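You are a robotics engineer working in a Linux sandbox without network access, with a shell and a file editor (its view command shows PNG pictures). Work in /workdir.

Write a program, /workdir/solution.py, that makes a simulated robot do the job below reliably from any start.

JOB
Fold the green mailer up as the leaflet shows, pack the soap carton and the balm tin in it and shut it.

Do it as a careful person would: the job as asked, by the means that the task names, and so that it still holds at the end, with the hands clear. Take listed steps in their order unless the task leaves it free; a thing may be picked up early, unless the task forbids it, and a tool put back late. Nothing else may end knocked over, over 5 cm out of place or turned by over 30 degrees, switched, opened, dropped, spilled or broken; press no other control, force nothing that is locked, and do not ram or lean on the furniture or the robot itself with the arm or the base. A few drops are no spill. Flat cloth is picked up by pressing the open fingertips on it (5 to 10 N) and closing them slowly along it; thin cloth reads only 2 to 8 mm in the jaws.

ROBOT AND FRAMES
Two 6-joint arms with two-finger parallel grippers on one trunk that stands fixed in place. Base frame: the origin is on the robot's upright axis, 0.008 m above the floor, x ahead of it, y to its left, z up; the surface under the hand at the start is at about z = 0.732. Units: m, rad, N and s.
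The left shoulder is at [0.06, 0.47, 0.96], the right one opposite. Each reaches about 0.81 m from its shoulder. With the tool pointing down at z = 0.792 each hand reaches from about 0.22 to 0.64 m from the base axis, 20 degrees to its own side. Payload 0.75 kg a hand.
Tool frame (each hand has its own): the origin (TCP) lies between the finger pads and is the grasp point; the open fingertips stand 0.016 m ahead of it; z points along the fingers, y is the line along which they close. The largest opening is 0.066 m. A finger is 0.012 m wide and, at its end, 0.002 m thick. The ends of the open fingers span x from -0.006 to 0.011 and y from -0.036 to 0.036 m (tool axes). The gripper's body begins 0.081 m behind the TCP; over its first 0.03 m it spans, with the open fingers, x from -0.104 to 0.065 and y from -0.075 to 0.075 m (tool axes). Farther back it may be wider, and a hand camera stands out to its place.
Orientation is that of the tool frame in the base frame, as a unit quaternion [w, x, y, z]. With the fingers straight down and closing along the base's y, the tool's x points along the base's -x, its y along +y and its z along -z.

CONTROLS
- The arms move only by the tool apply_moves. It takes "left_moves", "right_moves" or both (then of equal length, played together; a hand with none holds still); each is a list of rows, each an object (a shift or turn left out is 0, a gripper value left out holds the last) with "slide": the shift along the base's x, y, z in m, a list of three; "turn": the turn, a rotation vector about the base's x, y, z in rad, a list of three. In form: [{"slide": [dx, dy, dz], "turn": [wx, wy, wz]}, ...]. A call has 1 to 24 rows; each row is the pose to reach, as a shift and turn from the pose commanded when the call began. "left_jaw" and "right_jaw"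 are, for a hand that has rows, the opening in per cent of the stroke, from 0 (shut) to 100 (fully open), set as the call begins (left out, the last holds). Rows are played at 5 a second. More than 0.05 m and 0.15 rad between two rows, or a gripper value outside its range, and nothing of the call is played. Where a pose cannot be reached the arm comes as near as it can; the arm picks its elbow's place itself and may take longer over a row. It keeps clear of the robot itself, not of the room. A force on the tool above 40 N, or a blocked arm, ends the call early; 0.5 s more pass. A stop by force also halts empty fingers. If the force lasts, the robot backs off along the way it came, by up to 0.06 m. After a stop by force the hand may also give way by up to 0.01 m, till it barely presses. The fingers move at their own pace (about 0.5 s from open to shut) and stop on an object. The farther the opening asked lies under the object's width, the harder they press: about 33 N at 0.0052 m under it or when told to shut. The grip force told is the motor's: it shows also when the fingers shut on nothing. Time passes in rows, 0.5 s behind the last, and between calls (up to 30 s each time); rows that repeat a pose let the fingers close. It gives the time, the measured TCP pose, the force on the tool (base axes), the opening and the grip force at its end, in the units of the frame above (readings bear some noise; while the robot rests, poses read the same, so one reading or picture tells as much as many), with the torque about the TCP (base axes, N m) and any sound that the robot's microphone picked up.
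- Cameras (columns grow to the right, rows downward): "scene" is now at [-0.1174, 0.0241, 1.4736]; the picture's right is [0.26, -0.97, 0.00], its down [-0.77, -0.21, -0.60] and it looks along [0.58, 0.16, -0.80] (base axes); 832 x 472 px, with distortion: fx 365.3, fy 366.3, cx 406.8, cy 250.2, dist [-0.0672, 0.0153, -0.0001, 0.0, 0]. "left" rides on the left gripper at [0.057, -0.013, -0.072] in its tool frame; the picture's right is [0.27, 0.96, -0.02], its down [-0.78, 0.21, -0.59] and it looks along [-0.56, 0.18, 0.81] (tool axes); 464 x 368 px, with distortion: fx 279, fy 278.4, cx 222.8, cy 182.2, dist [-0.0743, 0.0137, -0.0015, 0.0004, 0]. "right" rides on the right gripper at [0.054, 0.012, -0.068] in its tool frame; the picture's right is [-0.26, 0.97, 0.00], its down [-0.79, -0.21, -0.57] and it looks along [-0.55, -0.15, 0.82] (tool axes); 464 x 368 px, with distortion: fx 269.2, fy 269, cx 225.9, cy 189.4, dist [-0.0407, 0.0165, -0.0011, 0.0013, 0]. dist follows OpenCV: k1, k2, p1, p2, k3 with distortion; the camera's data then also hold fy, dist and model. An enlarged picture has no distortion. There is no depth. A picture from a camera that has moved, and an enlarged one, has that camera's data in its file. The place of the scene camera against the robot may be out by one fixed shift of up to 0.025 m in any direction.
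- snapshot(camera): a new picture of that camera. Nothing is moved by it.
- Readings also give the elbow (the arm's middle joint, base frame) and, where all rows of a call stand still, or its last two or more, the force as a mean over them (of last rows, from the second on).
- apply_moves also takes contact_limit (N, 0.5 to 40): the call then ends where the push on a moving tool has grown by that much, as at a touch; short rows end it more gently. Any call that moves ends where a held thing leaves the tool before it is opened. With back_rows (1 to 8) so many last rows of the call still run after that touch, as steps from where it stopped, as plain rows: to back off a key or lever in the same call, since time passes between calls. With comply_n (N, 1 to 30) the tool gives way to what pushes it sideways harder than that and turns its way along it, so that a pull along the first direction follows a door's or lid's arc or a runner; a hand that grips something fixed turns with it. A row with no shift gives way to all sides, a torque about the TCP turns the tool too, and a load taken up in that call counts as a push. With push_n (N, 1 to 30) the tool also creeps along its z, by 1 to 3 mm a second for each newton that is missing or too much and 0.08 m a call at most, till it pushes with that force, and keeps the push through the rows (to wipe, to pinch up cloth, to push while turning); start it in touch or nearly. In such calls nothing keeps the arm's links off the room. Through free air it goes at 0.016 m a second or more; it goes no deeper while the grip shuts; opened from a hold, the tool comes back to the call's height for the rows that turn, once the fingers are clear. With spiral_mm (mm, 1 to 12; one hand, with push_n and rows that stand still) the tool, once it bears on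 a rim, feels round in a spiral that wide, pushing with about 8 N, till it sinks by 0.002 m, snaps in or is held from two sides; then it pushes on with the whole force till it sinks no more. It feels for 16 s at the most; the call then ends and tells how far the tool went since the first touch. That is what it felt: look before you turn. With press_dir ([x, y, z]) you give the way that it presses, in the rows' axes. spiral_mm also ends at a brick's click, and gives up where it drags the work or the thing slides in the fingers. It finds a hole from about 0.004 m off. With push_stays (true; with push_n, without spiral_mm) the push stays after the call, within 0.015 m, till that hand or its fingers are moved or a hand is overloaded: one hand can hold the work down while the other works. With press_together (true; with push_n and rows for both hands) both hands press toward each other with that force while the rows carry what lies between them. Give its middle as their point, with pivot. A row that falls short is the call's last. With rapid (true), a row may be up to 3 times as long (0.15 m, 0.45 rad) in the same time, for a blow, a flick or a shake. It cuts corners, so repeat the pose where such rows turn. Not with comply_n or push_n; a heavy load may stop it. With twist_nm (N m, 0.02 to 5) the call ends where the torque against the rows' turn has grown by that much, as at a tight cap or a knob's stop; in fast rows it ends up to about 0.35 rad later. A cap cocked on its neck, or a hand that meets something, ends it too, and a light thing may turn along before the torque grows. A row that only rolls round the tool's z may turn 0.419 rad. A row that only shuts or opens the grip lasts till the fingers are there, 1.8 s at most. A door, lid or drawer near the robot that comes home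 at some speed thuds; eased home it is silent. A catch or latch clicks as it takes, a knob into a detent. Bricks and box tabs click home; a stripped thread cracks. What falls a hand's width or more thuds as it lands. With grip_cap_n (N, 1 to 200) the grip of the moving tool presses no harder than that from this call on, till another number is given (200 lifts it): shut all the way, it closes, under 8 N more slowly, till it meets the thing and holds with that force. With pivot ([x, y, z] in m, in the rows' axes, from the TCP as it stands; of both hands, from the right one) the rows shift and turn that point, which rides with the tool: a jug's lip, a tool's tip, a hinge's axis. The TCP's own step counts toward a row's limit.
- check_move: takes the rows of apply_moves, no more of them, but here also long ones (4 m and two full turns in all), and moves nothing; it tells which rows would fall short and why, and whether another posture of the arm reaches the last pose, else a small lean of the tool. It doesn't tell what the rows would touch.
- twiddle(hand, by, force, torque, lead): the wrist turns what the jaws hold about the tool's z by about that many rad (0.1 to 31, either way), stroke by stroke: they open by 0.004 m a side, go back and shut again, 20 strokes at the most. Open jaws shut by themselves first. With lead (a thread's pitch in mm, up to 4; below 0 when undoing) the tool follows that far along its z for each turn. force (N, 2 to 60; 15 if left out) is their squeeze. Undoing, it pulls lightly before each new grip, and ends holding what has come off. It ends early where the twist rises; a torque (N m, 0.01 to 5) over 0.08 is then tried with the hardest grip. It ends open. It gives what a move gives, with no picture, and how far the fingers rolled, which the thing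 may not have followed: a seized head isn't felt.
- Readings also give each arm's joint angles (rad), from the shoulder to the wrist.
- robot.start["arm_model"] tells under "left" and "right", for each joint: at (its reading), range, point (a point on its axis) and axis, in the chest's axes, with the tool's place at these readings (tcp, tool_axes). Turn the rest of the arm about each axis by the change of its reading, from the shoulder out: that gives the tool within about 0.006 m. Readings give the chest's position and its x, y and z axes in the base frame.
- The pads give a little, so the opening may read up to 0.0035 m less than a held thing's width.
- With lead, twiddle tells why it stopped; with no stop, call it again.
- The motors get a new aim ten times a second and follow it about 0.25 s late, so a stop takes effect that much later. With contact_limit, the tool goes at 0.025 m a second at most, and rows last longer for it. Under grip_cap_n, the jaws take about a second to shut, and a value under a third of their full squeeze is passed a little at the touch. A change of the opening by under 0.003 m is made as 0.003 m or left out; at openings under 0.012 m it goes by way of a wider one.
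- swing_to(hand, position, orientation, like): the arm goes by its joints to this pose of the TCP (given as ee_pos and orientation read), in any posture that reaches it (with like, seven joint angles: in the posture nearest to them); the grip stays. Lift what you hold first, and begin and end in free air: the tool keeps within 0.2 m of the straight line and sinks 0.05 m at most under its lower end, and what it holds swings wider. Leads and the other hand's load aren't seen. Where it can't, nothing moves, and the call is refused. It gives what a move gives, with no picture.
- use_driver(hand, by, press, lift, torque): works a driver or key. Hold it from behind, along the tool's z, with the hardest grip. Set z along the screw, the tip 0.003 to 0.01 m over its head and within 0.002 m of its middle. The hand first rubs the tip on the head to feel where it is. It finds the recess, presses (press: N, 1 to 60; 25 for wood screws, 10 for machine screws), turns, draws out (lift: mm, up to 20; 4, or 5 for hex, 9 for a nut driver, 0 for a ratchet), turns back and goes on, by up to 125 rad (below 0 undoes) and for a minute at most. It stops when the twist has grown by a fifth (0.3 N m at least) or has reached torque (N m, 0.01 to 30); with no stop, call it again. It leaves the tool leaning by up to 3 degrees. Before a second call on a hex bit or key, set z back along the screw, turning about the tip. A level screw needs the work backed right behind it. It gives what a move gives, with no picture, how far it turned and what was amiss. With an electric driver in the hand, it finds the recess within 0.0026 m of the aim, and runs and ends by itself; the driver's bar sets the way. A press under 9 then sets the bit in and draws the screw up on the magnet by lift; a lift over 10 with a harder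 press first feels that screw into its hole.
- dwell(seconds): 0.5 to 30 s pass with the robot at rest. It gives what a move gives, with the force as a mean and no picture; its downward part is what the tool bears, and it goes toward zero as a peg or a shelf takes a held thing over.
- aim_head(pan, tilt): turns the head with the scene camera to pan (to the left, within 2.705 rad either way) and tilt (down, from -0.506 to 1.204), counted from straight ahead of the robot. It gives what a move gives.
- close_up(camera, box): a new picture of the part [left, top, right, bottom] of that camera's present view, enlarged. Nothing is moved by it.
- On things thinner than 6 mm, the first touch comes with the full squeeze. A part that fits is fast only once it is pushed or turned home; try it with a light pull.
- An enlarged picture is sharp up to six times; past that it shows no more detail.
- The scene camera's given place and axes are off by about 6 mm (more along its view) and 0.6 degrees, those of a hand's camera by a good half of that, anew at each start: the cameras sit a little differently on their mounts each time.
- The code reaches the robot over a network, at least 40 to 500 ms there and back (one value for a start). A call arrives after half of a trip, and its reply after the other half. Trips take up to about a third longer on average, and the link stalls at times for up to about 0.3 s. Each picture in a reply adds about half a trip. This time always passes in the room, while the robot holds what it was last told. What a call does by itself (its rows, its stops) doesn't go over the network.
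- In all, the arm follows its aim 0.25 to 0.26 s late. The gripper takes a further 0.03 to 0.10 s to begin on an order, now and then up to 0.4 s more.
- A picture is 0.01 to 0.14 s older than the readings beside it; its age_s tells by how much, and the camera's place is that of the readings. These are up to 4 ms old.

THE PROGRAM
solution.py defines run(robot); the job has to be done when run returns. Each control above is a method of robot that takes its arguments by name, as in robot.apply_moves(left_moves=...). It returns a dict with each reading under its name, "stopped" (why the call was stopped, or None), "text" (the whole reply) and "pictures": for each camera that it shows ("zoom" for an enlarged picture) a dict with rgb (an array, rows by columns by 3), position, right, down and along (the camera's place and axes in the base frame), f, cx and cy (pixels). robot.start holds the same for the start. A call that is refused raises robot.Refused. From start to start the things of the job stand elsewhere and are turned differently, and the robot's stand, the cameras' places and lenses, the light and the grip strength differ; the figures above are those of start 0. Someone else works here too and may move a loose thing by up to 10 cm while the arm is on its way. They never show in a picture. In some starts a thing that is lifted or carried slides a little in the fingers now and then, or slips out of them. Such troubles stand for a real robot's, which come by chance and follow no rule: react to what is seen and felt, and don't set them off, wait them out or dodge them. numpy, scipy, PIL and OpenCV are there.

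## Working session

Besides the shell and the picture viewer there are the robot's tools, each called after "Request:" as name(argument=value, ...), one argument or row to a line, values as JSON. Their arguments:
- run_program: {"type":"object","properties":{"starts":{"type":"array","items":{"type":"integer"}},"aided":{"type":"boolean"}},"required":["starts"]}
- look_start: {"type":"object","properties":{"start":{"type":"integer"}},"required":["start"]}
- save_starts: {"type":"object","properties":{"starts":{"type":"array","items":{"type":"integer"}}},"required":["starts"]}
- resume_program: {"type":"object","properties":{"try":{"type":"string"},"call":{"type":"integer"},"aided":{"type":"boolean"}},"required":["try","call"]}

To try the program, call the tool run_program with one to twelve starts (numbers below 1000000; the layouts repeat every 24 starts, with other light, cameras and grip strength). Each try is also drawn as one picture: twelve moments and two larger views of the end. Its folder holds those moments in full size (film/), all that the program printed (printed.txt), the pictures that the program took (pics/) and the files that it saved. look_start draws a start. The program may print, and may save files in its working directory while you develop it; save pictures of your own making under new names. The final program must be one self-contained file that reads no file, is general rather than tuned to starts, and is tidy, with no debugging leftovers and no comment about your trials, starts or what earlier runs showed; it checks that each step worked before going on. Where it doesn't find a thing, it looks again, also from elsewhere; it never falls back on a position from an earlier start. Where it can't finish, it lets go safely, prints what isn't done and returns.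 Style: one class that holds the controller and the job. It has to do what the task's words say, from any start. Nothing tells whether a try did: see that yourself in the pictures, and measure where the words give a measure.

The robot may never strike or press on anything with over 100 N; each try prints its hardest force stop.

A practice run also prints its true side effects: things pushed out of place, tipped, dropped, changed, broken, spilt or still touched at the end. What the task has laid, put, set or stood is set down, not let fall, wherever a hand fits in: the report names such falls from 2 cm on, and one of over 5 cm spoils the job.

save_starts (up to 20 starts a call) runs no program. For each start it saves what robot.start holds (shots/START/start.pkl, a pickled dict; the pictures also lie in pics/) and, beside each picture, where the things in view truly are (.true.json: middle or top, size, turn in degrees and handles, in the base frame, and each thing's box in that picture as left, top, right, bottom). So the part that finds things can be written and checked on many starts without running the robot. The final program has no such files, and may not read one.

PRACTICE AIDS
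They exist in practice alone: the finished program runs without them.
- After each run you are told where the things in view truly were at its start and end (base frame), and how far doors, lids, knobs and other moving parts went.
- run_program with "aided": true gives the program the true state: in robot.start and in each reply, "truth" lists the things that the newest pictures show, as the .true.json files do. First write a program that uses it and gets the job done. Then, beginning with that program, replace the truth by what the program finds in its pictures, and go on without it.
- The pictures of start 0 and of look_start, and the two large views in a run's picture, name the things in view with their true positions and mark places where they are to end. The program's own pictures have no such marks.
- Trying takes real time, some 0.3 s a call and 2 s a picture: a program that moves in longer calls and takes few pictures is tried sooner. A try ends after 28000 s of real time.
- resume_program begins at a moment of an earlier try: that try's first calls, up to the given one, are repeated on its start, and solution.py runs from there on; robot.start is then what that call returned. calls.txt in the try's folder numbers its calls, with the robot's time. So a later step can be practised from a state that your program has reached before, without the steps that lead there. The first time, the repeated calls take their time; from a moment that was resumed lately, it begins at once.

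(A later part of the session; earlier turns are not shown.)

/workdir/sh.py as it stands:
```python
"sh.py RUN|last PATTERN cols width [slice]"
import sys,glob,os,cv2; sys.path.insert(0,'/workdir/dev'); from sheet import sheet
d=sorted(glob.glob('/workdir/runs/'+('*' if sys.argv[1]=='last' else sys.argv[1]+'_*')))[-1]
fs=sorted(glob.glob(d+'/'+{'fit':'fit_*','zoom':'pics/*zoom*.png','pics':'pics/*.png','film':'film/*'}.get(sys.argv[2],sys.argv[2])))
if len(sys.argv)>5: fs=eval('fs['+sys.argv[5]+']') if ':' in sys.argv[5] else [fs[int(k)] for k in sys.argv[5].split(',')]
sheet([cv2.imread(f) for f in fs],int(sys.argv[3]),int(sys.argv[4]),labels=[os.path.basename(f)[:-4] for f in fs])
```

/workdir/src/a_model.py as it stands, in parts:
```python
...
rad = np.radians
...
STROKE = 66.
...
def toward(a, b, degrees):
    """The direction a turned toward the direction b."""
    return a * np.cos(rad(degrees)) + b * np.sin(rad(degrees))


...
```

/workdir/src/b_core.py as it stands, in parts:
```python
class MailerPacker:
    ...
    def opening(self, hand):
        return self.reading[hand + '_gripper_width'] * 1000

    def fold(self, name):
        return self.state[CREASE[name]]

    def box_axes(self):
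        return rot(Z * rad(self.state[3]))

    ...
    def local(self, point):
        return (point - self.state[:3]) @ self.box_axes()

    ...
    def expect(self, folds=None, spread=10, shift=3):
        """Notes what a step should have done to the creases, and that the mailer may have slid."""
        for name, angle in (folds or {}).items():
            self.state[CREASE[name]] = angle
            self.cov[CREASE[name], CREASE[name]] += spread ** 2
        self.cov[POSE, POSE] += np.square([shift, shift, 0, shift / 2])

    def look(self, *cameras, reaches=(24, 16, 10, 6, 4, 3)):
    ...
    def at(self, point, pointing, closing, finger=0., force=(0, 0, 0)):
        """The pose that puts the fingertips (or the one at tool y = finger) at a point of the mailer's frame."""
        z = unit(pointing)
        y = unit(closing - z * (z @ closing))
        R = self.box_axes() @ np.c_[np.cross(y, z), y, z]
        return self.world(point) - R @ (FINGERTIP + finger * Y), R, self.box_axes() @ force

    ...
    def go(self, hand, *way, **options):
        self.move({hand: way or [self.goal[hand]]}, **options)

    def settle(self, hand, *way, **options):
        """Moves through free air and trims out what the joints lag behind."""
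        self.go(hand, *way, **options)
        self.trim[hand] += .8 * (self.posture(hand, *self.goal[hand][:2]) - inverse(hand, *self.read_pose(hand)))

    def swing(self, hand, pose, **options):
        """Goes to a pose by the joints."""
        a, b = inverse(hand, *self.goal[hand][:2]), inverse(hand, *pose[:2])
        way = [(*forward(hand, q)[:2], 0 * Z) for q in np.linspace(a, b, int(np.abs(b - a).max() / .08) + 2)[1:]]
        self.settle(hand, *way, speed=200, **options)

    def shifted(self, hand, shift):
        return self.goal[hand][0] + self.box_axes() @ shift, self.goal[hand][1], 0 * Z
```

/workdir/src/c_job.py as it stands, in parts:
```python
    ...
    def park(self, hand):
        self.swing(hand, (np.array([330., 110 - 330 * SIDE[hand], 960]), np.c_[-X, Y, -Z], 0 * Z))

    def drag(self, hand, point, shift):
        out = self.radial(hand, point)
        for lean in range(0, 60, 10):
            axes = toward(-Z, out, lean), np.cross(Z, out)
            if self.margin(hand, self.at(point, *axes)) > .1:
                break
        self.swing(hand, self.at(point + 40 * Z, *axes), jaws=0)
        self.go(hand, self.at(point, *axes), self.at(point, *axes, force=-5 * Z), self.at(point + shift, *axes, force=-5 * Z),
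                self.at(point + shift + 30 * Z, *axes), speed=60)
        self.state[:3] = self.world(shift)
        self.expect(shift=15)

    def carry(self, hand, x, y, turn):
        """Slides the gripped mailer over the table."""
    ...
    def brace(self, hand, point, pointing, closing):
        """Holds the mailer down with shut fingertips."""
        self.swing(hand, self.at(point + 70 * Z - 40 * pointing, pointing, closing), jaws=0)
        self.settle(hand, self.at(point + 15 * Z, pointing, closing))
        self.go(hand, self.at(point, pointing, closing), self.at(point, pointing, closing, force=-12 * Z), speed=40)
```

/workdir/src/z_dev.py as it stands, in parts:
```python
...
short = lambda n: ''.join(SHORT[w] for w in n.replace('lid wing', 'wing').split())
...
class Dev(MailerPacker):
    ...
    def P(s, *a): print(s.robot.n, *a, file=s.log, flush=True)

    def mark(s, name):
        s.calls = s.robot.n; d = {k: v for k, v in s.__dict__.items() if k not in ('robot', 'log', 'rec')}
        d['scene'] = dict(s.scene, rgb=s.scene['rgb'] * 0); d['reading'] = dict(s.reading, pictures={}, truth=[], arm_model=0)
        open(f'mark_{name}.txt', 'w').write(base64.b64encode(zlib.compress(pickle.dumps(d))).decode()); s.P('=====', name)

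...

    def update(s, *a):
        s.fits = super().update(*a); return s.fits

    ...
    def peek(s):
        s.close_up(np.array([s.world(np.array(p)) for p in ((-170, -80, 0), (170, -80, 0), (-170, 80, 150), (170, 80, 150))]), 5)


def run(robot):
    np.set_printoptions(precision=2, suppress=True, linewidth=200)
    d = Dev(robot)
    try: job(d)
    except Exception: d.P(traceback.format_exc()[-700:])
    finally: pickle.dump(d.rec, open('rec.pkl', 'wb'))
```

View /workdir/tmp/m.png

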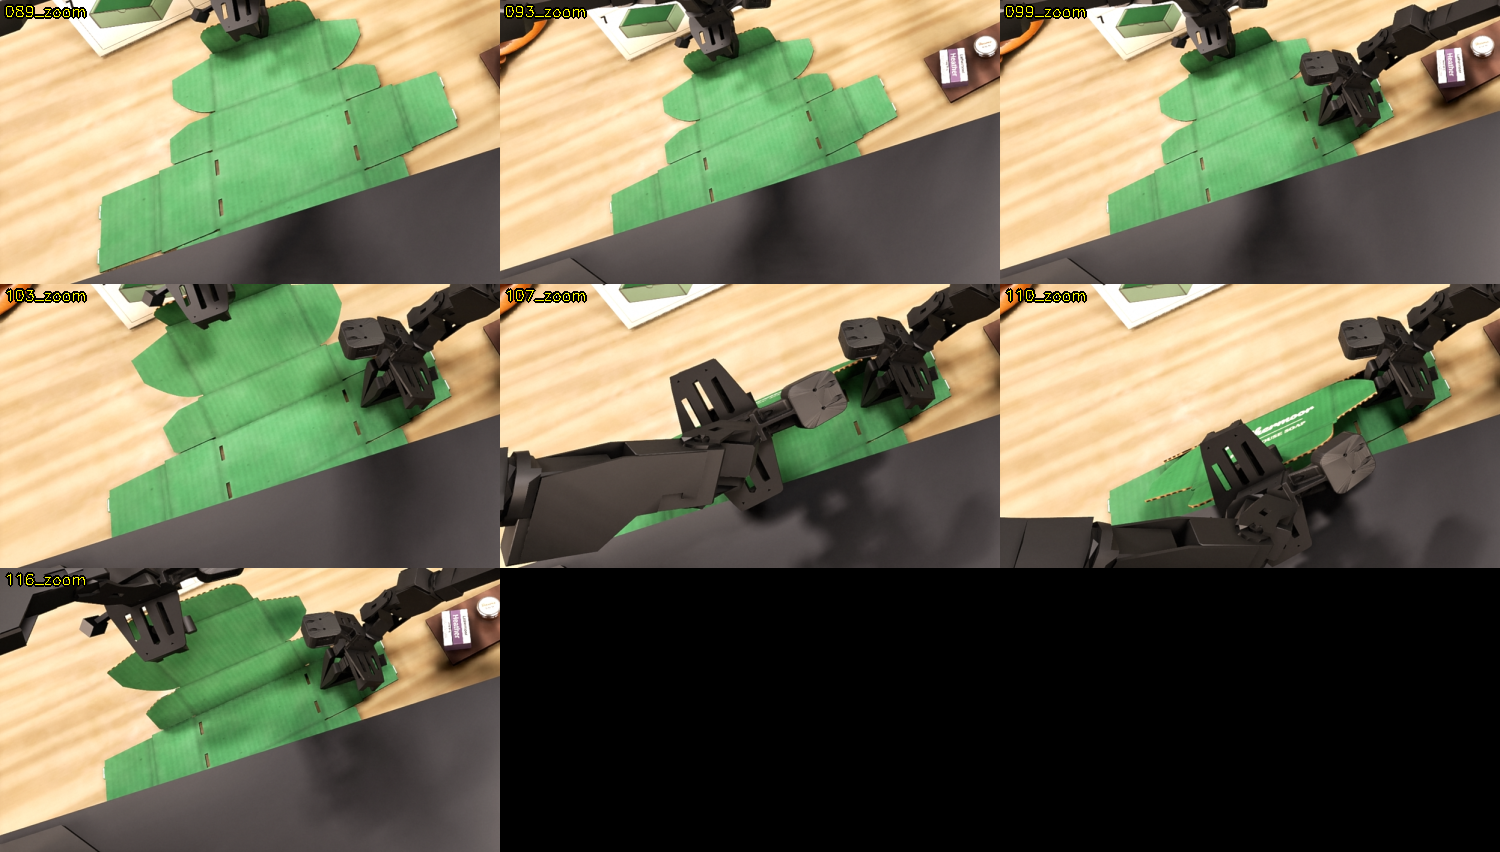

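```bash
cd /workdir; python3 - <<'E'
s=open('src/c_job.py').read()
s=s.replace('force=-5 * Z','force=-12 * Z').replace("self.at(point + shift + 30 * Z, *axes), speed=60)","self.at(point + shift + 3 * Z, *axes), self.at(point + shift + 40 * Z, *axes), speed=50)")
s+='''
    def jaws(self, hand, width, cap=200):
        self.go(hand, *[self.goal[hand]] * 4, jaws=width, grip_cap_n=cap)

    def withdraw(self, hand, back=50, up=120):
        """Draws the fingers back along themselves, then lifts the hand."""
        shift = -back * self.goal[hand][1][:, 2] @ self.box_axes()
        self.go(hand, self.shifted(hand, 3 * Z), self.shifted(hand, shift), self.shifted(hand, shift + up * Z))

    def lift_flap(self, hand, name, crease, out, width, closing, angle, lean=0):
        """Lifts a flat flap: one finger presses on its crease, the other on its edge, and the hand tips over."""
        def pose(tilt, height=0, press=0, gap=STROKE):
            pointing = toward(toward(-Z, np.cross(Z, out), lean), out, tilt)
            return self.at(crease + out * place + (3 + height) * Z, pointing, closing, -gap / 2 * (closing @ out), -press * Z)
        place = -3
        self.swing(hand, pose(0, 90), jaws=STROKE)
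        for _ in range(8):
            self.look('scene', hand)
            rest = self.fold(name)
            place = max(-3, width * np.cos(rad(rest)) + 4 - STROKE)
            if rest > angle:
                return pose
            self.settle(hand, pose(-2, 70), pose(-2, 10), speed=80)
            self.go(hand, pose(-2), pose(-2, press=12), speed=30)
            gap = width * np.cos(rad(rest)) - place
            self.go(hand, *[pose(-2, press=12, gap=gap)] * 3, jaws=gap - 20, grip_cap_n=7)
            gap = self.opening(hand)
            self.go(hand, *[pose(tilt, press=12, gap=gap) for tilt in (10, 23, 36, 48)])
            if rest > 15:
                self.robot.dwell(seconds=5)
            self.go(hand, *[pose(48, 8, gap=gap)] * 4, jaws=min(STROKE, gap + 20))
            self.go(hand, pose(40, 40), pose(0, 70), jaws=STROKE)
            self.expect({name: 20 + .6 * rest}, spread=15, shift=6)
        raise RuntimeError(f'the {name} flap would not come up')

    def seize(self, hand, pose):
        """Shuts the fingers on a lifted flap, which stands it upright."""
        self.settle(hand, pose(0, 70), pose(0, 10), speed=80)
        self.go(hand, pose(0), pose(0, press=10), speed=30)
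        for gap in (54, 42, 32, 22, 12, 0):
            self.go(hand, *[pose(0, press=10, gap=gap)] * 3, jaws=gap, grip_cap_n=8)
        self.jaws(hand, 0)
'''
open('src/c_job.py','w').write(s)
E
cat > jobs/j5.py <<'E'
def job(d):
    h = 'left'
    arc = lambda a: d.at(56.5 * Y + 1.5 * Z + 173 * toward(Y, Z, a), toward(-Z, Y, a * .2), Y)
    d.go(h, *[arc(b) for b in [*range(10, 91, 10), 80, 70, 60, 50]], speed=100)
    d.jaws(h, 50); d.withdraw(h, 60, 10); d.withdraw('right'); d.park('right')
    d.expect({'back': 42, 'tuck': 35, 'lid': 5}); d.look()
    for k in range(2):
        d.drag(h, np.array([0, 0, 3.]), d.local(np.array([355, 235, d.state[2]]))); d.look()
    d.mark('far'); d.verbose = False
    pose = d.lift_flap(h, 'front', np.array([30, -56.5, 0]), -Y, 63.5, Y, 44); d.verbose = True
    d.seize(h, pose); d.mark('frontgrip')
    for t in (20, 40, 50, 56):
        d.go(h, pose(t, press=10, gap=3))
    d.robot.dwell(seconds=8); d.peek()
    d.go(h, *[pose(t, press=5, gap=3) for t in (40, 20, 0)])
    d.go(h, pose(0, 8, gap=3)); d.jaws(h, 40); d.withdraw(h, 50, 50); d.expect({'front': 84}); d.look(); d.mark('front')
E
./mk j5 029 brace;  python3 dry.py 10
```

```text
029_start10 call 74
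85 == far
129 == frontgrip
132 left {'table': -3.0} [-32.  54.  83. -28.  82.  60.]
133 left {'table': -16.0} [-31.  58.  79. -30.  88.  61.]
136 left {'table': 3.0} [-50.  29. 115.   4.  32.  27.]
139 == front
calls 139
```

```bash
cd /workdir; cat > jobs/j5.py <<'E'
def job(d):
    h = 'left'
    arc = lambda a: d.at(56.5 * Y + 1.5 * Z + 173 * toward(Y, Z, a), toward(-Z, Y, a * .2), Y)
    d.go(h, *[arc(b) for b in [*range(10, 91, 10), 80, 70, 60, 50]], speed=100)
    d.jaws(h, 50); d.withdraw(h, 60, 10); d.withdraw('right'); d.park('right')
    d.expect({'back': 42, 'tuck': 35, 'lid': 5}); d.look()
    for k in range(2):
        d.drag(h, np.array([0, 0, 3.]), d.local(np.array([360, 235, d.state[2]]))); d.look()
    d.mark('far'); d.verbose = False
    pose = d.lift_flap(h, 'front', np.array([30, -56.5, 0]), -Y, 63.5, Y, 44); d.verbose = True
    d.brace('right', np.array([115, 0, 3.]), toward(-X, -Z, 40), -Y); d.look(); d.mark('frontup')
    B = lambda y, z, F=0: d.at(np.array([-25, y, z]), -Z, -Y, 33, F * toward(-Z, Y, 38))
    d.swing(h, B(-110, 90)); d.settle(h, B(-110, 30))
    d.go(h, B(-100, 30), B(-58, 42), speed=50); d.go(h, B(-35, 44), B(-18, 38), speed=50); d.go(h, B(-16, 33, 10), speed=30)
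    d.robot.dwell(seconds=8); d.peek()
    d.go(h, B(-18, 40), B(-50, 80), B(-50, 230)); d.expect({'front': 84}); d.look(); d.mark('front')
    C = lambda a, r, tilt, F=0: d.at(np.array([-20, 56.5, 1.5]) + r * toward(Y, Z, a) + 6 * toward(Y, Z, a - 90), toward(-Z, -Y, tilt), -X, 0, F * toward(-Z, -Y, 38))
    d.swing(h, C(55, 280, 0))
    d.go(h, C(45, 215, 0)); d.go(h, C(60, 200, 5), C(80, 185, 15), C(100, 165, 25)); d.peek()
    d.go(h, C(115, 150, 30), C(118, 100, 30), C(120, 52, 28)); d.go(h, C(135, 52, 15), speed=60); d.go(h, C(142, 52, 10, 10), speed=60)
    d.robot.dwell(seconds=8); d.peek()
    d.go(h, C(135, 52, 15), C(120, 60, 28), C(112, 150, 30), C(90, 190, 20), C(75, 260, 0)); d.park(h)
    d.expect({'back': 84, 'lid': 5, 'tuck': 35}); d.look(); d.mark('walls')
E
./mk j5 029 brace;  python3 dry.py 10
```

```text
029_start10 call 74
85 == far
124 == frontup
133 == front
144 == walls
calls 144
```

```bash
cd /workdir; sed -i 's/np.array(\[-25, y, z\]), -Z, -Y, 33/np.array([-35, y, z]), -Z, Y, -33/' jobs/j5.py; ./mk j5 029 brace;  python3 dry.py 10
```

```text
029_start10 call 74
85 == far
124 == frontup
132 == front
143 == walls
calls 143
```

Request:
resume_program(
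  try="029_start10",
  call=74,
  aided=true,
)

```text
start 10: the program ran to its end; ended at 162 s after 10 calls; force stops 1, the hardest at 40 N; side effects: order box is still touched; picture: runs/030_start10/film.png
truly, at the start (base frame, m): green mailer middle [0.331, 0.165, 0.737], turned -88.0 degrees; soap carton middle [0.331, -0.12, 0.755], turned 168.0 degrees; green mailer inside top [0.335, 0.165, 0.738], turned -88.0 degrees; balm tin middle [0.357, -0.193, 0.754], turned -92.0 degrees; order board middle [0.344, -0.174, 0.74], turned -168.0 degrees; green mailer right inner wall middle [0.337, -0.029, 0.737], turned to 0.0 degrees (shut 90.0, open 0.0); green mailer right wall top middle [0.336, 0.005, 0.737], turned to 0.0 degrees (shut 90.0, open 0.0); green mailer left outer wall middle [0.327, 0.29, 0.737], turned to -0.0 degrees (shut 90.0, open 0.0); green mailer left back ear middle [0.414, 0.283, 0.737], turned to 0.0 degrees (shut 90.0, open 0.0); green mailer back wall middle [0.419, 0.168, 0.737], turned to -0.0 degrees (shut 90.0, open 0.0); green mailer right outer wall middle [0.335, 0.04, 0.737], turned to -0.0 degrees (shut 90.0, open 0.0); green mailer left wall top middle [0.326, 0.325, 0.737], turned to 0.0 degrees (shut 90.0, open 0.0); green mailer left front ear middle [0.241, 0.277, 0.737], turned to -0.0 degrees (shut 90.0, open 0.0); green mailer front wall middle [0.243, 0.163, 0.737], turned to 0.0 degrees (shut 90.0, open 0.0); green mailer left inner wall middle [0.325, 0.359, 0.737], turned to 0.0 degrees (shut 90.0, open 0.0); green mailer right front ear middle [0.248, 0.048, 0.737], turned to -0.0 degrees (shut 90.0, open 0.0)
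truly, at the end (base frame, m): green mailer middle [0.288, 0.232, 0.737], turned -79.0 degrees; soap carton middle [0.331, -0.12, 0.755], turned 168.0 degrees; green mailer inside top [0.292, 0.232, 0.738], turned -79.0 degrees; balm tin middle [0.357, -0.193, 0.754], turned -92.0 degrees; green mailer back wall middle [0.37, 0.248, 0.753], turned to 30.1 degrees (shut 90.0, open 0.0); green mailer front wall middle [0.202, 0.215, 0.737], turned to 0.0 degrees (shut 90.0, open 0.0); green mailer right outer wall middle [0.311, 0.109, 0.737], turned to 0.0 degrees (shut 90.0, open 0.0); green mailer left outer wall middle [0.264, 0.354, 0.737], turned to 0.0 degrees (shut 90.0, open 0.0); green mailer right back ear middle [0.391, 0.134, 0.752], turned to 0.2 degrees (shut 90.0, open 0.0); green mailer left back ear middle [0.347, 0.36, 0.752], turned to 0.0 degrees (shut 90.0, open 0.0); green mailer right front ear middle [0.224, 0.103, 0.737], turned to 0.5 degrees (shut 90.0, open 0.0); green mailer right wall top middle [0.318, 0.075, 0.737], turned to 0.0 degrees (shut 90.0, open 0.0); green mailer left wall top middle [0.258, 0.389, 0.737], turned to 0.1 degrees (shut 90.0, open 0.0); green mailer lid middle [0.443, 0.262, 0.796], turned to 0.3 degrees (shut 90.0, open 0.0); green mailer right inner wall middle [0.324, 0.041, 0.737], turned to -0.0 degrees (shut 90.0, open 0.0); green mailer right lid wing middle [0.464, 0.158, 0.797], turned to 0.3 degrees (shut 90.0, open 0.0)
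truly, parts that move: green mailer right inner wall turns from 90 (shut) to 0 (open) degrees: 0 at the start, 0 to 0 on the way, -0 at the end; green mailer right wall top turns from 90 (shut) to 0 (open) degrees: 0 at the start, 0 to 0 on the way, 0 at the end; green mailer left outer wall turns from 90 (shut) to 0 (open) degrees: -0 at the start, -0 to 0.1 on the way, 0 at the end; green mailer left back ear turns from 90 (shut) to 0 (open) degrees: 0 at the start, 0 to 0 on the way, 0 at the end; green mailer back wall turns from 90 (shut) to 0 (open) degrees: -0 at the start, -0 to 55.3 on the way, 30.1 at the end; green mailer right outer wall turns from 90 (shut) to 0 (open) degrees: -0 at the start, -0 to 0.4 on the way, 0 at the end; green mailer left wall top turns from 90 (shut) to 0 (open) degrees: 0 at the start, 0 to 0.1 on the way, 0.1 at the end; green mailer left front ear turns from 90 (shut) to 0 (open) degrees: -0 at the start, -0 to 0.1 on the way, 0.1 at the end
```

```bash
cd /workdir; ./lg 150; python3 sh.py last zoom 3 500 -6:
```

```text
76 l -3,170,134 e-3,2,0 F-8,-8,3 w2 M282,233,-79,t0 b=46 lid=4 tuck=50
77 l 0,170,135 e0,3,1 F-7,-8,0 w50 M282,233,-79,t0 b=38 lid=2 tuck=49
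78 l 0,158,203 e0,0,-1 F0,1,-7 w50 M282,233,-79,t0 b=31 tuck=48
79 r 147,-5,151 e0,0,-4 F-1,2,-7 w0 M282,233,-79,t0 b=31 tuck=48
81 r 455,-37,209 e0,-2,-2 F-7,10,-1 w0 M282,233,-79,t0 b=31 tuck=48
82   fit 185/189 273,233,733,-79 b=31 lid=2 tuck=47 | M282,233,-79,t0 b=31 tuck=48
83 l 1,1,42 e1,1,-1 F2,2,4 w0 M282,233,-79,t0 b=31
84 l 1,3,6 e0,0,0 F9,5,0 w0 M288,232,-79,t0 b=30 stopped in row 11 (left hand): the force on the tool passed its limit at 40 N (the readings are from 
84 =50)
            ^^^^^^^^^^^^^^^^^^^^^^^^^^^^^^^^^^^^^^^^^^^^^^^^^^^^^^^^^^^^^^^^^^^^^^^^^^^^^^^^^^^^^^^^
  File "solution.py", line 434, in go
    self.move({hand: way or [self.goal[hand]]}, **options)
    ~~~~~~~~~^^^^^^^^^^^^^^^^^^^^^^^^^^^^^^^^^^^^^^^^^^^^^
  File "solution.py", line 598, in move
    try: super().move(ways, **k)
         ~~~~~~~~~~~~^^^^^^^^^^^
  File "solution.py", line 431, in move
    raise RuntimeError(f"a move was cut short ({self.reading['stopped'] or 'out of reach'})")
RuntimeError: a move was cut short (stopped in row 11 (left hand): the force on the tool passed its limit at 40 N (the readings are from after the sto
```

View /workdir/tmp/m.png

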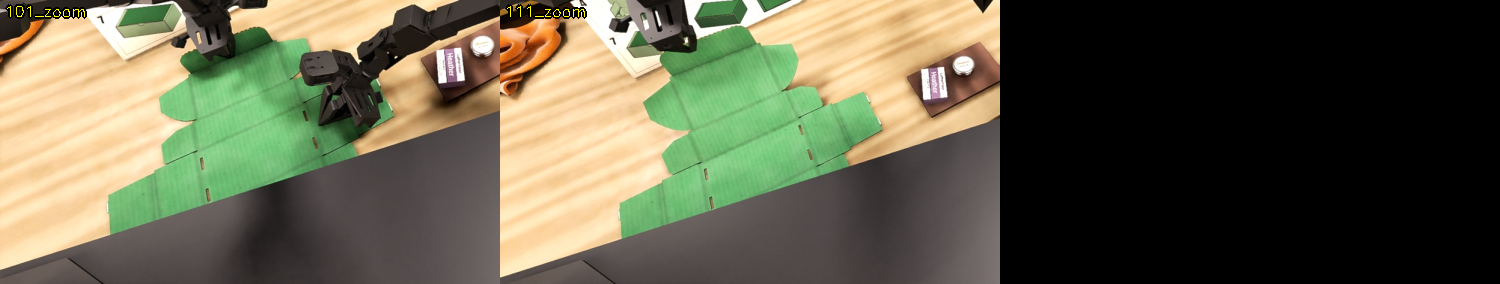

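```bash
cd /workdir; python3 - <<'E'
s=open('jobs/j5.py').read()
a=s.index("    d.go(h, *[arc(b)"); b=s.index("    d.mark('far')")
s=s[:a]+'''    d.go(h, *[arc(b) for b in [*range(10, 101, 10), 90, 80, 70, 60, 50, 42]], speed=100)
    d.withdraw('right'); d.carry(h, 360, 235, -95)
    d.jaws(h, 50); d.withdraw(h, 60, 10)
    d.expect({'back': 38, 'tuck': 45, 'lid': 3}); d.look()
'''+s[b:]
open('jobs/j5.py','w').write(s)
s=open('src/z_dev.py').read()
s=s.replace("except Exception: d.P(traceback.format_exc()[-700:])","except RuntimeError as e: d.P('ERR', e)\n    except Exception: d.P(traceback.format_exc()[-700:])")
open('src/z_dev.py','w').write(s)
E
./mk j5 029 brace;  python3 dry.py 10
```

```text
029_start10 call 74
80 == far
81 left {'hands': 11.0} [-53.  11. 121.   3.  43.  40.]
82 left {'hands': 8.0} [-54.  24. 125.   7.  27.  36.]
85 left {'hands': 9.0} [-37.  50.  86. -20.  85.  67.]
87 left {'hands': 0.0} [-53.  13. 123.   3.  39.  40.]
88 left {'hands': 7.0} [-54.  24. 125.   7.  27.  37.]
90 left {'hands': 15.0} [-53.  26. 123.   7.  26.  37.]
91 left {'hands': 8.0} [-37.  51.  85. -19.  85.  67.]
94 left {'hands': 0.0} [-53.  13. 122.   3.  40.  40.]
95 left {'hands': 7.0} [-54.  24. 124.   7.  27.  37.]
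97 left {'hands': 15.0} [-53.  26. 123.   7.  26.  38.]
98 left {'hands': 8.0} [-36.  51.  84. -19.  86.  67.]
101 left {'hands': 0.0} [-53.  14. 122.   3.  40.  40.]
102 left {'hands': 7.0} [-54.  24. 124.   7.  27.  37.]
104 left {'hands': 14.0} [-53.  26. 122.   6.  26.  38.]
105 left {'hands': 7.0} [-36.  51.  83. -19.  86.  67.]
108 left {'hands': 0.0} [-53.  14. 122.   3.  40.  40.]
109 left {'hands': 7.0} [-54.  24. 124.   7.  27.  37.]
111 left {'hands': 14.0} [-52.  26. 122.   6.  26.  38.]
112 left {'hands': 7.0} [-36.  52.  83. -19.  86.  67.]
115 left {'hands': 0.0} [-53.  14. 122.   3.  40.  40.]
118 == frontup
126 == front
137 == walls
calls 137
```

Request:
resume_program(
  try="029_start10",
  call=74,
  aided=true,
)

```text
start 10: the program ran to its end; ended at 280 s after 70 calls; force stops 0; side effects: order box right side is still touched; picture: runs/031_start10/film.png
truly, at the start (base frame, m): green mailer middle [0.331, 0.165, 0.737], turned -88.0 degrees; soap carton middle [0.331, -0.12, 0.755], turned 168.0 degrees; green mailer inside top [0.335, 0.165, 0.738], turned -88.0 degrees; balm tin middle [0.357, -0.193, 0.754], turned -92.0 degrees; order board middle [0.344, -0.174, 0.74], turned -168.0 degrees; green mailer right inner wall middle [0.337, -0.029, 0.737], turned to 0.0 degrees (shut 90.0, open 0.0); green mailer right wall top middle [0.336, 0.005, 0.737], turned to 0.0 degrees (shut 90.0, open 0.0); green mailer left outer wall middle [0.327, 0.29, 0.737], turned to -0.0 degrees (shut 90.0, open 0.0); green mailer left back ear middle [0.414, 0.283, 0.737], turned to 0.0 degrees (shut 90.0, open 0.0); green mailer back wall middle [0.419, 0.168, 0.737], turned to -0.0 degrees (shut 90.0, open 0.0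); green mailer right outer wall middle [0.335, 0.04, 0.737], turned to -0.0 degrees (shut 90.0, open 0.0); green mailer left wall top middle [0.326, 0.325, 0.737], turned to 0.0 degrees (shut 90.0, open 0.0); green mailer left front ear middle [0.241, 0.277, 0.737], turned to -0.0 degrees (shut 90.0, open 0.0); green mailer front wall middle [0.243, 0.163, 0.737], turned to 0.0 degrees (shut 90.0, open 0.0); green mailer left inner wall middle [0.325, 0.359, 0.737], turned to 0.0 degrees (shut 90.0, open 0.0); green mailer right front ear middle [0.248, 0.048, 0.737], turned to -0.0 degrees (shut 90.0, open 0.0)
truly, at the end (base frame, m): green mailer middle [0.383, 0.228, 0.737], turned -94.0 degrees; soap carton middle [0.331, -0.12, 0.755], turned 168.0 degrees; green mailer inside top [0.387, 0.228, 0.739], turned -94.0 degrees; balm tin middle [0.357, -0.193, 0.754], turned -92.0 degrees; green mailer right outer wall middle [0.373, 0.104, 0.737], turned to 0.0 degrees (shut 90.0, open 0.0); green mailer right front ear middle [0.308, 0.119, 0.766], turned to -4.0 degrees (shut 90.0, open 0.0); green mailer right wall top middle [0.371, 0.069, 0.737], turned to 0.3 degrees (shut 90.0, open 0.0); green mailer right inner wall middle [0.368, 0.035, 0.737], turned to 0.2 degrees (shut 90.0, open 0.0); green mailer right back ear middle [0.458, 0.107, 0.75], turned to -0.2 degrees (shut 90.0, open 0.0); green mailer front wall middle [0.319, 0.233, 0.767], turned to 75.1 degrees (shut 90.0, open 0.0); green mailer back wall middle [0.468, 0.222, 0.751], turned to 25.6 degrees (shut 90.0, open 0.0); green mailer right lid wing middle [0.539, 0.11, 0.786], turned to 0.1 degrees (shut 90.0, open 0.0); green mailer left front ear middle [0.328, 0.348, 0.766], turned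 to -0.3 degrees (shut 90.0, open 0.0); green mailer lid middle [0.546, 0.215, 0.786], turned to -2.1 degrees (shut 90.0, open 0.0); green mailer left inner wall middle [0.398, 0.422, 0.737], turned to -0.2 degrees (shut 90.0, open 0.0); green mailer left wall top middle [0.396, 0.388, 0.737], turned to -0.3 degrees (shut 90.0, open 0.0)
truly, parts that move: green mailer right inner wall turns from 90 (shut) to 0 (open) degrees: 0 at the start, -0.3 to 0.3 on the way, 0.2 at the end; green mailer right wall top turns from 90 (shut) to 0 (open) degrees: 0 at the start, -0.5 to 0.3 on the way, 0.3 at the end; green mailer left outer wall turns from 90 (shut) to 0 (open) degrees: -0 at the start, -0 to 0.9 on the way, 0.2 at the end; green mailer left back ear turns from 90 (shut) to 0 (open) degrees: 0 at the start, -0.2 to 0 on the way, -0.2 at the end; green mailer back wall turns from 90 (shut) to 0 (open) degrees: -0 at the start, -0 to 74.2 on the way, 25.6 at the end; green mailer right outer wall turns from 90 (shut) to 0 (open) degrees: -0 at the start, -0 to 0.9 on the way, 0 at the end; green mailer left wall top turns from 90 (shut) to 0 (open) degrees: 0 at the start, -0.4 to 0.1 on the way, -0.3 at the end; green mailer left front ear turns from 90 (shut) to 0 (open) degrees: -0 at the start, -0.3 to 0.1 on the way, -0.3 at the end
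```

```bash
cd /workdir; ./lg 150; python3 sh.py last zoom 3 500 -6:
```

```text
76 l -2,187,117 e-2,2,0 F-10,-10,2 w2 M282,233,-79,t0 b=39 lid=3 tuck=57
77 r 147,-5,151 e1,0,-4 F-2,1,-7 w0 M283,233,-79,t0 b=39 lid=3 tuck=57
78 l 1,184,118 e1,-1,0 F-8,-16,0 w2 M367,234,-95,t0 b=39 lid=3 tuck=56
79 l 1,186,118 e1,1,1 F0,0,2 w50 M367,233,-95,t0 b=36 tuck=40
80 l -1,176,182 e-1,0,-4 F1,2,-7 w50 M367,233,-95,t0 b=36 tuck=40
81   fit 221/229 358,233,733,-95 b=35 lid=3 tuck=38 | M367,233,-95,t0 b=36 tuck=40
81 ===== far
84   fit 279/289 358,233,733,-95 b=35 lid=3 tuck=38 | M367,233,-95,t0 b=36
92   fit 242/263 359,233,733,-95 f=23 b=35 lid=3 tuck=38 | M367,233,-95,t0 b=36 f=21
101   NOFIT 23/42 359,233,733,-95 f=34? b=35 lid=3 tuck=38 | M377,231,-95,t24 b=27 f=38
110   fit 32/44 362,231,733,-95 f=40? b=35 lid=3 tuck=38 | M372,228,-95,t21 b=26 f=54
119   fit 44/62 355,235,733,-94 f=47 b=35 lid=3 tuck=38 | M340,228,-95,t66 b=34 f=60 lid=-1
120 r 146,-1,99 e0,-1,0 F-1,1,3 w0 M385,228,-94,t13 b=25 f=57
121 r 114,1,19 e-1,1,1 F10,-5,7 w0 M383,228,-94,t2 b=24 f=57 lid=-2
122 r 113,2,8 e-2,2,5 F-2,1,16 w0 M383,228,-94,t0 b=25 f=57 lid=-2
123   NOFIT 2/53 355,235,733,-94 f=47 b=35 lid=3 tuck=38 | M383,228,-94,t0 b=25 f=57 lid=-2
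123 ===== frontup
124 l -34,-75,91 e1,2,1 F6,7,-5 w66 M383,228,-94,t0 b=25 f=57
125 l -35,-78,30 e0,-1,0 F2,2,5 w66 M383,228,-94,t0 b=25 f=57
126 l -35,-27,41 e0,-2,-1 F-5,-9,3 w66 M383,228,-94,t0 b=25 f=69
127 l -33,11,38 e2,-4,0 F-5,-12,6 w66 M383,228,-94,t0 RfE=-7 b=25 f=114
128 l -34,17,32 e1,0,-1 F-3,-10,11 w66 M383,228,-94,t0 RfE=-14 b=25 f=126
131 l -35,-18,230 e0,-1,0 F0,2,-7 w66 M383,228,-94,t0 RfE=-4 b=26 f=75 lid=-2
132   fit 111/162 374,228,733,-94 f=82? b=35 lid=4 tuck=38 | M383,228,-94,t0 RfE=-4 b=26 f=75 lid=-2
132 ===== front
133 l -29,199,220 e-1,-1,1 F-7,-19,-4 w66 M383,228,-94,t0 RfE=-4 b=26 f=75 lid=-2 tuck=39
134 l -17,211,150 e3,-1,1 F1,1,4 w66 M383,228,-94,t0 RfE=-4 b=26 f=75 lid=-2 tuck=39
135 l -21,33,161 e-1,-1,-4 F7,17,-3 w66 M383,228,-94,t0 RfE=-4 b=26 f=75 lid=-2 tuck=39
137 l -19,35,49 e1,0,-1 F-4,-13,4 w66 M383,228,-94,t0 RfE=-4 b=26 f=75 lid=-2
138 l -20,23,38 e0,-1,-4 F6,13,-7 w66 M383,228,-94,t0 RfE=-4 b=26 f=75 lid=-2
139 l -21,7,26 e-1,-12,-12 F6,13,-6 w66 M383,228,-94,t0 RfE=-4 b=26 f=75 lid=-2
142 l -20,129,249 e0,0,-3 F-1,1,-5 w66 M383,228,-94,t0 RfE=-4 b=26 f=75 lid=-2 tuck=39
143 l -207,-63,211 e1,1,0 F1,10,1 w66 M383,228,-94,t0 RfE=-4 b=26 f=75 lid=-2
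144   fit 113/128 374,228,733,-94 f=80? b=80 lid=5? tuck=37? | M383,228,-94,t0 RfE=-4 b=26 f=75 lid=-2
144 ===== walls
```

View /workdir/tmp/m.png

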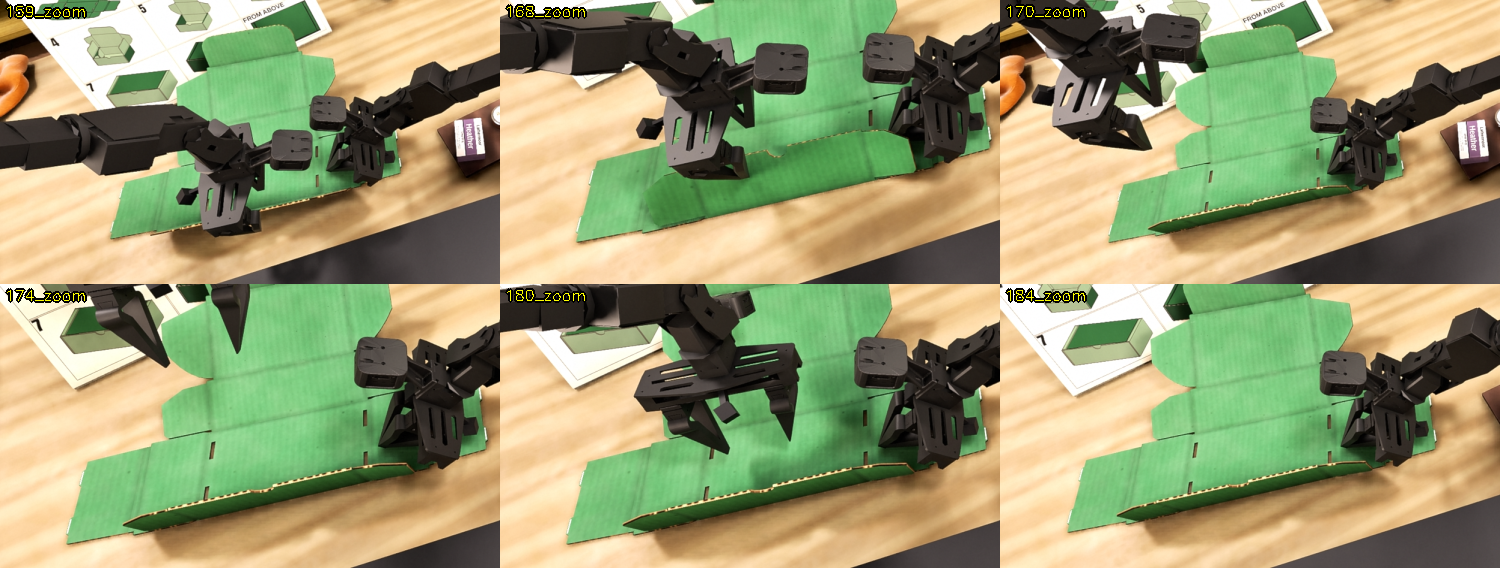

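```bash
cd /workdir; python3 - <<'E'
s=open('src/c_job.py').read()
s=s.replace("closing, angle, lean=0)","closing, angle, lean=0, most=48)").replace("for tilt in (10, 23, 36, 48)])","for tilt in np.linspace(10, most, 4)])").replace("pose(48, 8, gap=gap)","pose(most, 8, gap=gap)").replace("pose(40, 40)","pose(most - 10, 40)")
s=s.replace("self.expect({name: 20 + .6 * rest}","self.expect({name: .5 * (most + rest)}")
open('src/c_job.py','w').write(s)
s=open('src/z_dev.py').read()
s=s.replace("    def update(s, *a):","""    cheat = False

    def expect(s, folds=None, **k):
        if s.cheat and folds: folds = {n: s.robot.now.get(short(n), a) for n, a in folds.items()}
        super().expect(folds, **k)

    def update(s, *a):""")
open('src/z_dev.py','w').write(s)
E
cat > jobs/j5.py <<'E'
def job(d):
    h = 'left'; d.cheat = not hasattr(d, 'dry')
    arc = lambda a: d.at(56.5 * Y + 1.5 * Z + 172 * toward(Y, Z, a), toward(-Z, Y, max(0, a - 40) * .5), Y)
    d.go(h, *[arc(b) for b in [*range(10, 131, 10), *range(135, 64, -10)]], speed=100)
    d.withdraw('right', 100, 50); d.carry(h, 360, 235, -95)
    d.jaws(h, 50); d.withdraw(h, 60, 10)
    d.expect({'back': 60, 'tuck': 25, 'lid': 10}); d.look()
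    d.brace('right', np.array([148, 0, 3.]), toward(-X, -Z, 48), -Y)
    d.mark('far'); d.verbose = False
    pose = d.lift_flap(h, 'front', np.array([-22, -56.5, 0]), -Y, 63.5, Y, 28, most=40); d.verbose = True
    d.mark('frontup')
    B = lambda y, z, F=0: d.at(np.array([-22, y, z]), -Z, Y, -33, F * toward(-Z, Y, 20))
    d.settle(h, B(-120, 70), B(-120, 14))
    d.go(h, B(-110, 14), B(-92, 32), speed=50); d.go(h, B(-58, 42), speed=50); d.go(h, B(-35, 44), B(-18, 38), speed=50); d.go(h, B(-16, 33, 10), speed=30)
    d.robot.dwell(seconds=8); d.peek()
    d.go(h, B(-18, 40), B(-70, 80), B(-90, 200)); d.expect({'front': 84}); d.look(); d.mark('front')
    C = lambda a, r, tilt, F=0: d.at(np.array([-10, 56.5, 1.5]) + r * toward(Y, Z, a) + 6 * toward(Y, Z, a - 90), toward(-Z, -Y, tilt), -X, 0, F * toward(-Z, -Y, 20))
    d.go(h, d.shifted(h, 70 * Z)); d.swing(h, C(68, 290, 0), jaws=0)
    d.go(h, C(60, 280, 0), C(52, 205, 5)); d.go(h, C(65, 185, 10), C(80, 170, 18), C(100, 160, 25)); d.peek()
    d.go(h, C(115, 150, 30), C(118, 100, 30), C(120, 52, 28)); d.go(h, C(135, 52, 15), speed=60); d.go(h, C(142, 52, 10, 10), speed=60)
    d.robot.dwell(seconds=8); d.peek()
    d.go(h, C(135, 52, 15), C(120, 60, 28), C(112, 150, 30), C(90, 190, 20), C(75, 270, 0)); d.go(h, d.shifted(h, -200 * X)); d.park(h)
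    d.expect({'back': 84, 'lid': 10, 'tuck': 25}); d.look(); d.mark('walls')
E
./mk j5 029 brace;  python3 dry.py 10
```

```text
029_start10 call 74
83 == far
97 == frontup
105 == front
118 == walls
calls 118
```

Request:
resume_program(
  try="029_start10",
  call=74,
  aided=true,
)

```text
start 10: the program ran to its end; ended at 250 s after 53 calls; force stops 0; side effects: order box right side is still touched; picture: runs/032_start10/film.png
truly, at the start (base frame, m): green mailer middle [0.331, 0.165, 0.737], turned -88.0 degrees; soap carton middle [0.331, -0.12, 0.755], turned 168.0 degrees; green mailer inside top [0.335, 0.165, 0.738], turned -88.0 degrees; balm tin middle [0.357, -0.193, 0.754], turned -92.0 degrees; order board middle [0.344, -0.174, 0.74], turned -168.0 degrees; green mailer right inner wall middle [0.337, -0.029, 0.737], turned to 0.0 degrees (shut 90.0, open 0.0); green mailer right wall top middle [0.336, 0.005, 0.737], turned to 0.0 degrees (shut 90.0, open 0.0); green mailer left outer wall middle [0.327, 0.29, 0.737], turned to -0.0 degrees (shut 90.0, open 0.0); green mailer left back ear middle [0.414, 0.283, 0.737], turned to 0.0 degrees (shut 90.0, open 0.0); green mailer back wall middle [0.419, 0.168, 0.737], turned to -0.0 degrees (shut 90.0, open 0.0); green mailer right outer wall middle [0.335, 0.04, 0.737], turned to -0.0 degrees (shut 90.0, open 0.0); green mailer left wall top middle [0.326, 0.325, 0.737], turned to 0.0 degrees (shut 90.0, open 0.0); green mailer left front ear middle [0.241, 0.277, 0.737], turned to -0.0 degrees (shut 90.0, open 0.0); green mailer front wall middle [0.243, 0.163, 0.737], turned to 0.0 degrees (shut 90.0, open 0.0); green mailer left inner wall middle [0.325, 0.359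, 0.737], turned to 0.0 degrees (shut 90.0, open 0.0); green mailer right front ear middle [0.248, 0.048, 0.737], turned to -0.0 degrees (shut 90.0, open 0.0)
truly, at the end (base frame, m): green mailer middle [0.372, 0.234, 0.737], turned -97.0 degrees; soap carton middle [0.331, -0.12, 0.755], turned 168.0 degrees; green mailer inside top [0.376, 0.233, 0.739], turned -97.0 degrees; balm tin middle [0.357, -0.193, 0.754], turned -92.0 degrees; green mailer right wall top middle [0.352, 0.075, 0.737], turned to 0.8 degrees (shut 90.0, open 0.0); green mailer right outer wall middle [0.356, 0.11, 0.737], turned to -0.0 degrees (shut 90.0, open 0.0); green mailer right inner wall middle [0.347, 0.041, 0.738], turned to 0.1 degrees (shut 90.0, open 0.0); green mailer right front ear middle [0.293, 0.128, 0.766], turned to 1.2 degrees (shut 90.0, open 0.0); green mailer right back ear middle [0.437, 0.109, 0.755], turned to -0.2 degrees (shut 90.0, open 0.0); green mailer right lid wing middle [0.495, 0.112, 0.82], turned to 0.3 degrees (shut 90.0, open 0.0); green mailer front wall middle [0.306, 0.242, 0.767], turned to 72.2 degrees (shut 90.0, open 0.0); green mailer back wall middle [0.453, 0.223, 0.756], turned to 36.4 degrees (shut 90.0, open 0.0); green mailer left front ear middle [0.321, 0.356, 0.766], turned to -0.2 degrees (shut 90.0, open 0.0); green mailer lid middle [0.509, 0.216, 0.82], turned to 19.7 degrees (shut 90.0, open 0.0); green mailer left inner wall middle [0.397, 0.426, 0.737], turned to 0.2 degrees (shut 90.0, open 0.0); green mailer left wall top middle [0.392, 0.392, 0.737], turned to 0.3 degrees (shut 90.0, open 0.0)
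truly, parts that move: green mailer right inner wall turns from 90 (shut) to 0 (open) degrees: 0 at the start, 0 to 0.1 on the way, 0.1 at the end; green mailer right wall top turns from 90 (shut) to 0 (open) degrees: 0 at the start, 0 to 1.9 on the way, 0.8 at the end; green mailer left outer wall turns from 90 (shut) to 0 (open) degrees: -0 at the start, -0 to -0 on the way, 0 at the end; green mailer left back ear turns from 90 (shut) to 0 (open) degrees: 0 at the start, -0.1 to 0 on the way, -0.1 at the end; green mailer back wall turns from 90 (shut) to 0 (open) degrees: -0 at the start, -0 to 102.3 on the way, 36.4 at the end; green mailer right outer wall turns from 90 (shut) to 0 (open) degrees: -0 at the start, -1.3 to 0.5 on the way, -0 at the end; green mailer left wall top turns from 90 (shut) to 0 (open) degrees: 0 at the start, 0 to 0.3 on the way, 0.3 at the end; green mailer left front ear turns from 90 (shut) to 0 (open) degrees: -0 at the start, -0.2 to 0.1 on the way, -0.2 at the end
```

```bash
cd /workdir; ./lg 150; python3 sh.py last zoom 3 500 -6:
```

```text
76 l -3,132,158 e-3,3,1 F-9,-7,2 w2 M282,233,-79,t0 b=54 lid=14 tuck=34
77 r 185,-6,114 e0,-1,-3 F-1,1,-7 w0 M282,232,-79,t0 b=54 lid=14 tuck=34
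78 l 1,129,158 e1,0,1 F-6,-13,-2 w2 M363,232,-95,t0 b=55 lid=13 tuck=35
79 l 0,130,158 e0,1,1 F-6,-11,-1 w50 M364,232,-95,t0 b=51 lid=11 tuck=24
80 l 0,116,224 e0,0,-2 F1,2,-7 w50 M364,232,-95,t0 b=51 lid=11 tuck=24
81   fit 245/250 354,232,733,-95 b=49 lid=11 tuck=24 | M364,232,-95,t0 b=51 lid=11 tuck=24
82 r 175,0,103 e0,0,0 F10,-6,4 w0 M364,232,-95,t0 b=51 lid=11 tuck=24
83 r 149,0,18 e1,0,0 F9,-4,6 w0 M364,232,-95,t0 b=51 lid=11 tuck=24
84 r 146,2,7 e-2,2,4 F1,1,21 w0 M365,234,-95,t0 b=51 lid=11 tuck=24
84 ===== far
87   fit 222/290 356,232,733,-95 b=49 lid=11 tuck=24 | M365,234,-95,t0 b=51
95   fit 166/260 355,234,733,-94 f=16 b=49 lid=11 tuck=23 | M363,235,-94,t0 RfE=1 b=47 f=15
104   fit 199/279 355,235,733,-94 f=32 b=49 lid=11 tuck=24 | M363,235,-94,t0 RfE=1 b=47 f=31
104 ===== frontup
105 l -21,-87,15 e1,0,1 F2,2,4 w66 M363,235,-94,t0 RfE=1 b=47 f=31
106 l -21,-63,31 e1,-4,-1 F0,-5,-10 w66 M363,235,-94,t0 RfE=1 b=47 f=50
107 l -21,-29,41 e1,-4,-1 F-7,-12,3 w66 M369,234,-96,t0 RfE=1 b=47 f=79
108 l -22,11,38 e0,-4,0 F-6,-13,4 w66 M382,231,-101,t0 RfE=1 b=47 f=112 lid=10
109 l -22,15,31 e0,-2,-2 F-4,-9,7 w66 M382,231,-101,t0 RfE=1 b=47 f=123 lid=10
112 l -21,-57,202 e1,0,2 F1,1,-8 w66 M383,231,-101,t0 RfE=1 b=47 f=72 lid=10 tuck=23
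113   fit 132/183 375,230,733,-101 f=64 b=49 lid=12 tuck=23 | M383,231,-101,t0 RfE=1 b=47 f=72 lid=10 tuck=23
113 ===== front
114 l -15,-81,272 e1,-2,2 F1,1,-7 w66 M383,231,-101,t0 RfE=1 b=47 f=72 lid=10 tuck=23
115 l -11,165,269 e0,-1,4 F1,4,4 w0 M383,231,-101,t0 RfE=1 b=47 f=72 lid=10 tuck=23
116 l -9,188,163 e1,0,4 F5,17,4 w0 M383,231,-101,t0 RfE=1 b=31 f=72 lid=11 tuck=68
117 l -5,33,160 e5,-2,0 F7,16,2 w0 M383,231,-101,t0 RfE=1 b=68 f=72 lid=20 tuck=109
119 l -15,42,54 e-5,6,4 F-5,-7,5 w0 M375,233,-98,t0 RfE=1 b=26 f=72 lid=16 tuck=88
120 l -16,32,46 e-6,8,4 F3,16,1 w0 M372,234,-97,t0 RfE=1 b=36 f=72 lid=16 tuck=90
121 l -15,25,40 e-5,6,1 F3,15,6 w0 M372,234,-97,t0 RfE=1 b=29 f=72 lid=34 tuck=90
124 l -11,131,255 e-1,-1,-5 F1,0,-4 w0 M372,234,-97,t0 RfE=1 b=36 f=72 lid=20 tuck=56
125 l -211,132,260 e-1,-1,0 F1,-14,-6 w0 M372,234,-97,t0 RfE=1 b=36 f=72 lid=20 tuck=56
126 l -196,-88,212 e1,1,1 F0,10,3 w0 M372,234,-97,t0 RfE=1 b=36 f=72 lid=20
127   fit 218/225 364,233,733,-97 f=64 b=36 lid=19 tuck=57 | M372,234,-97,t0 RfE=1 b=36 f=72 lid=20
127 ===== walls
```

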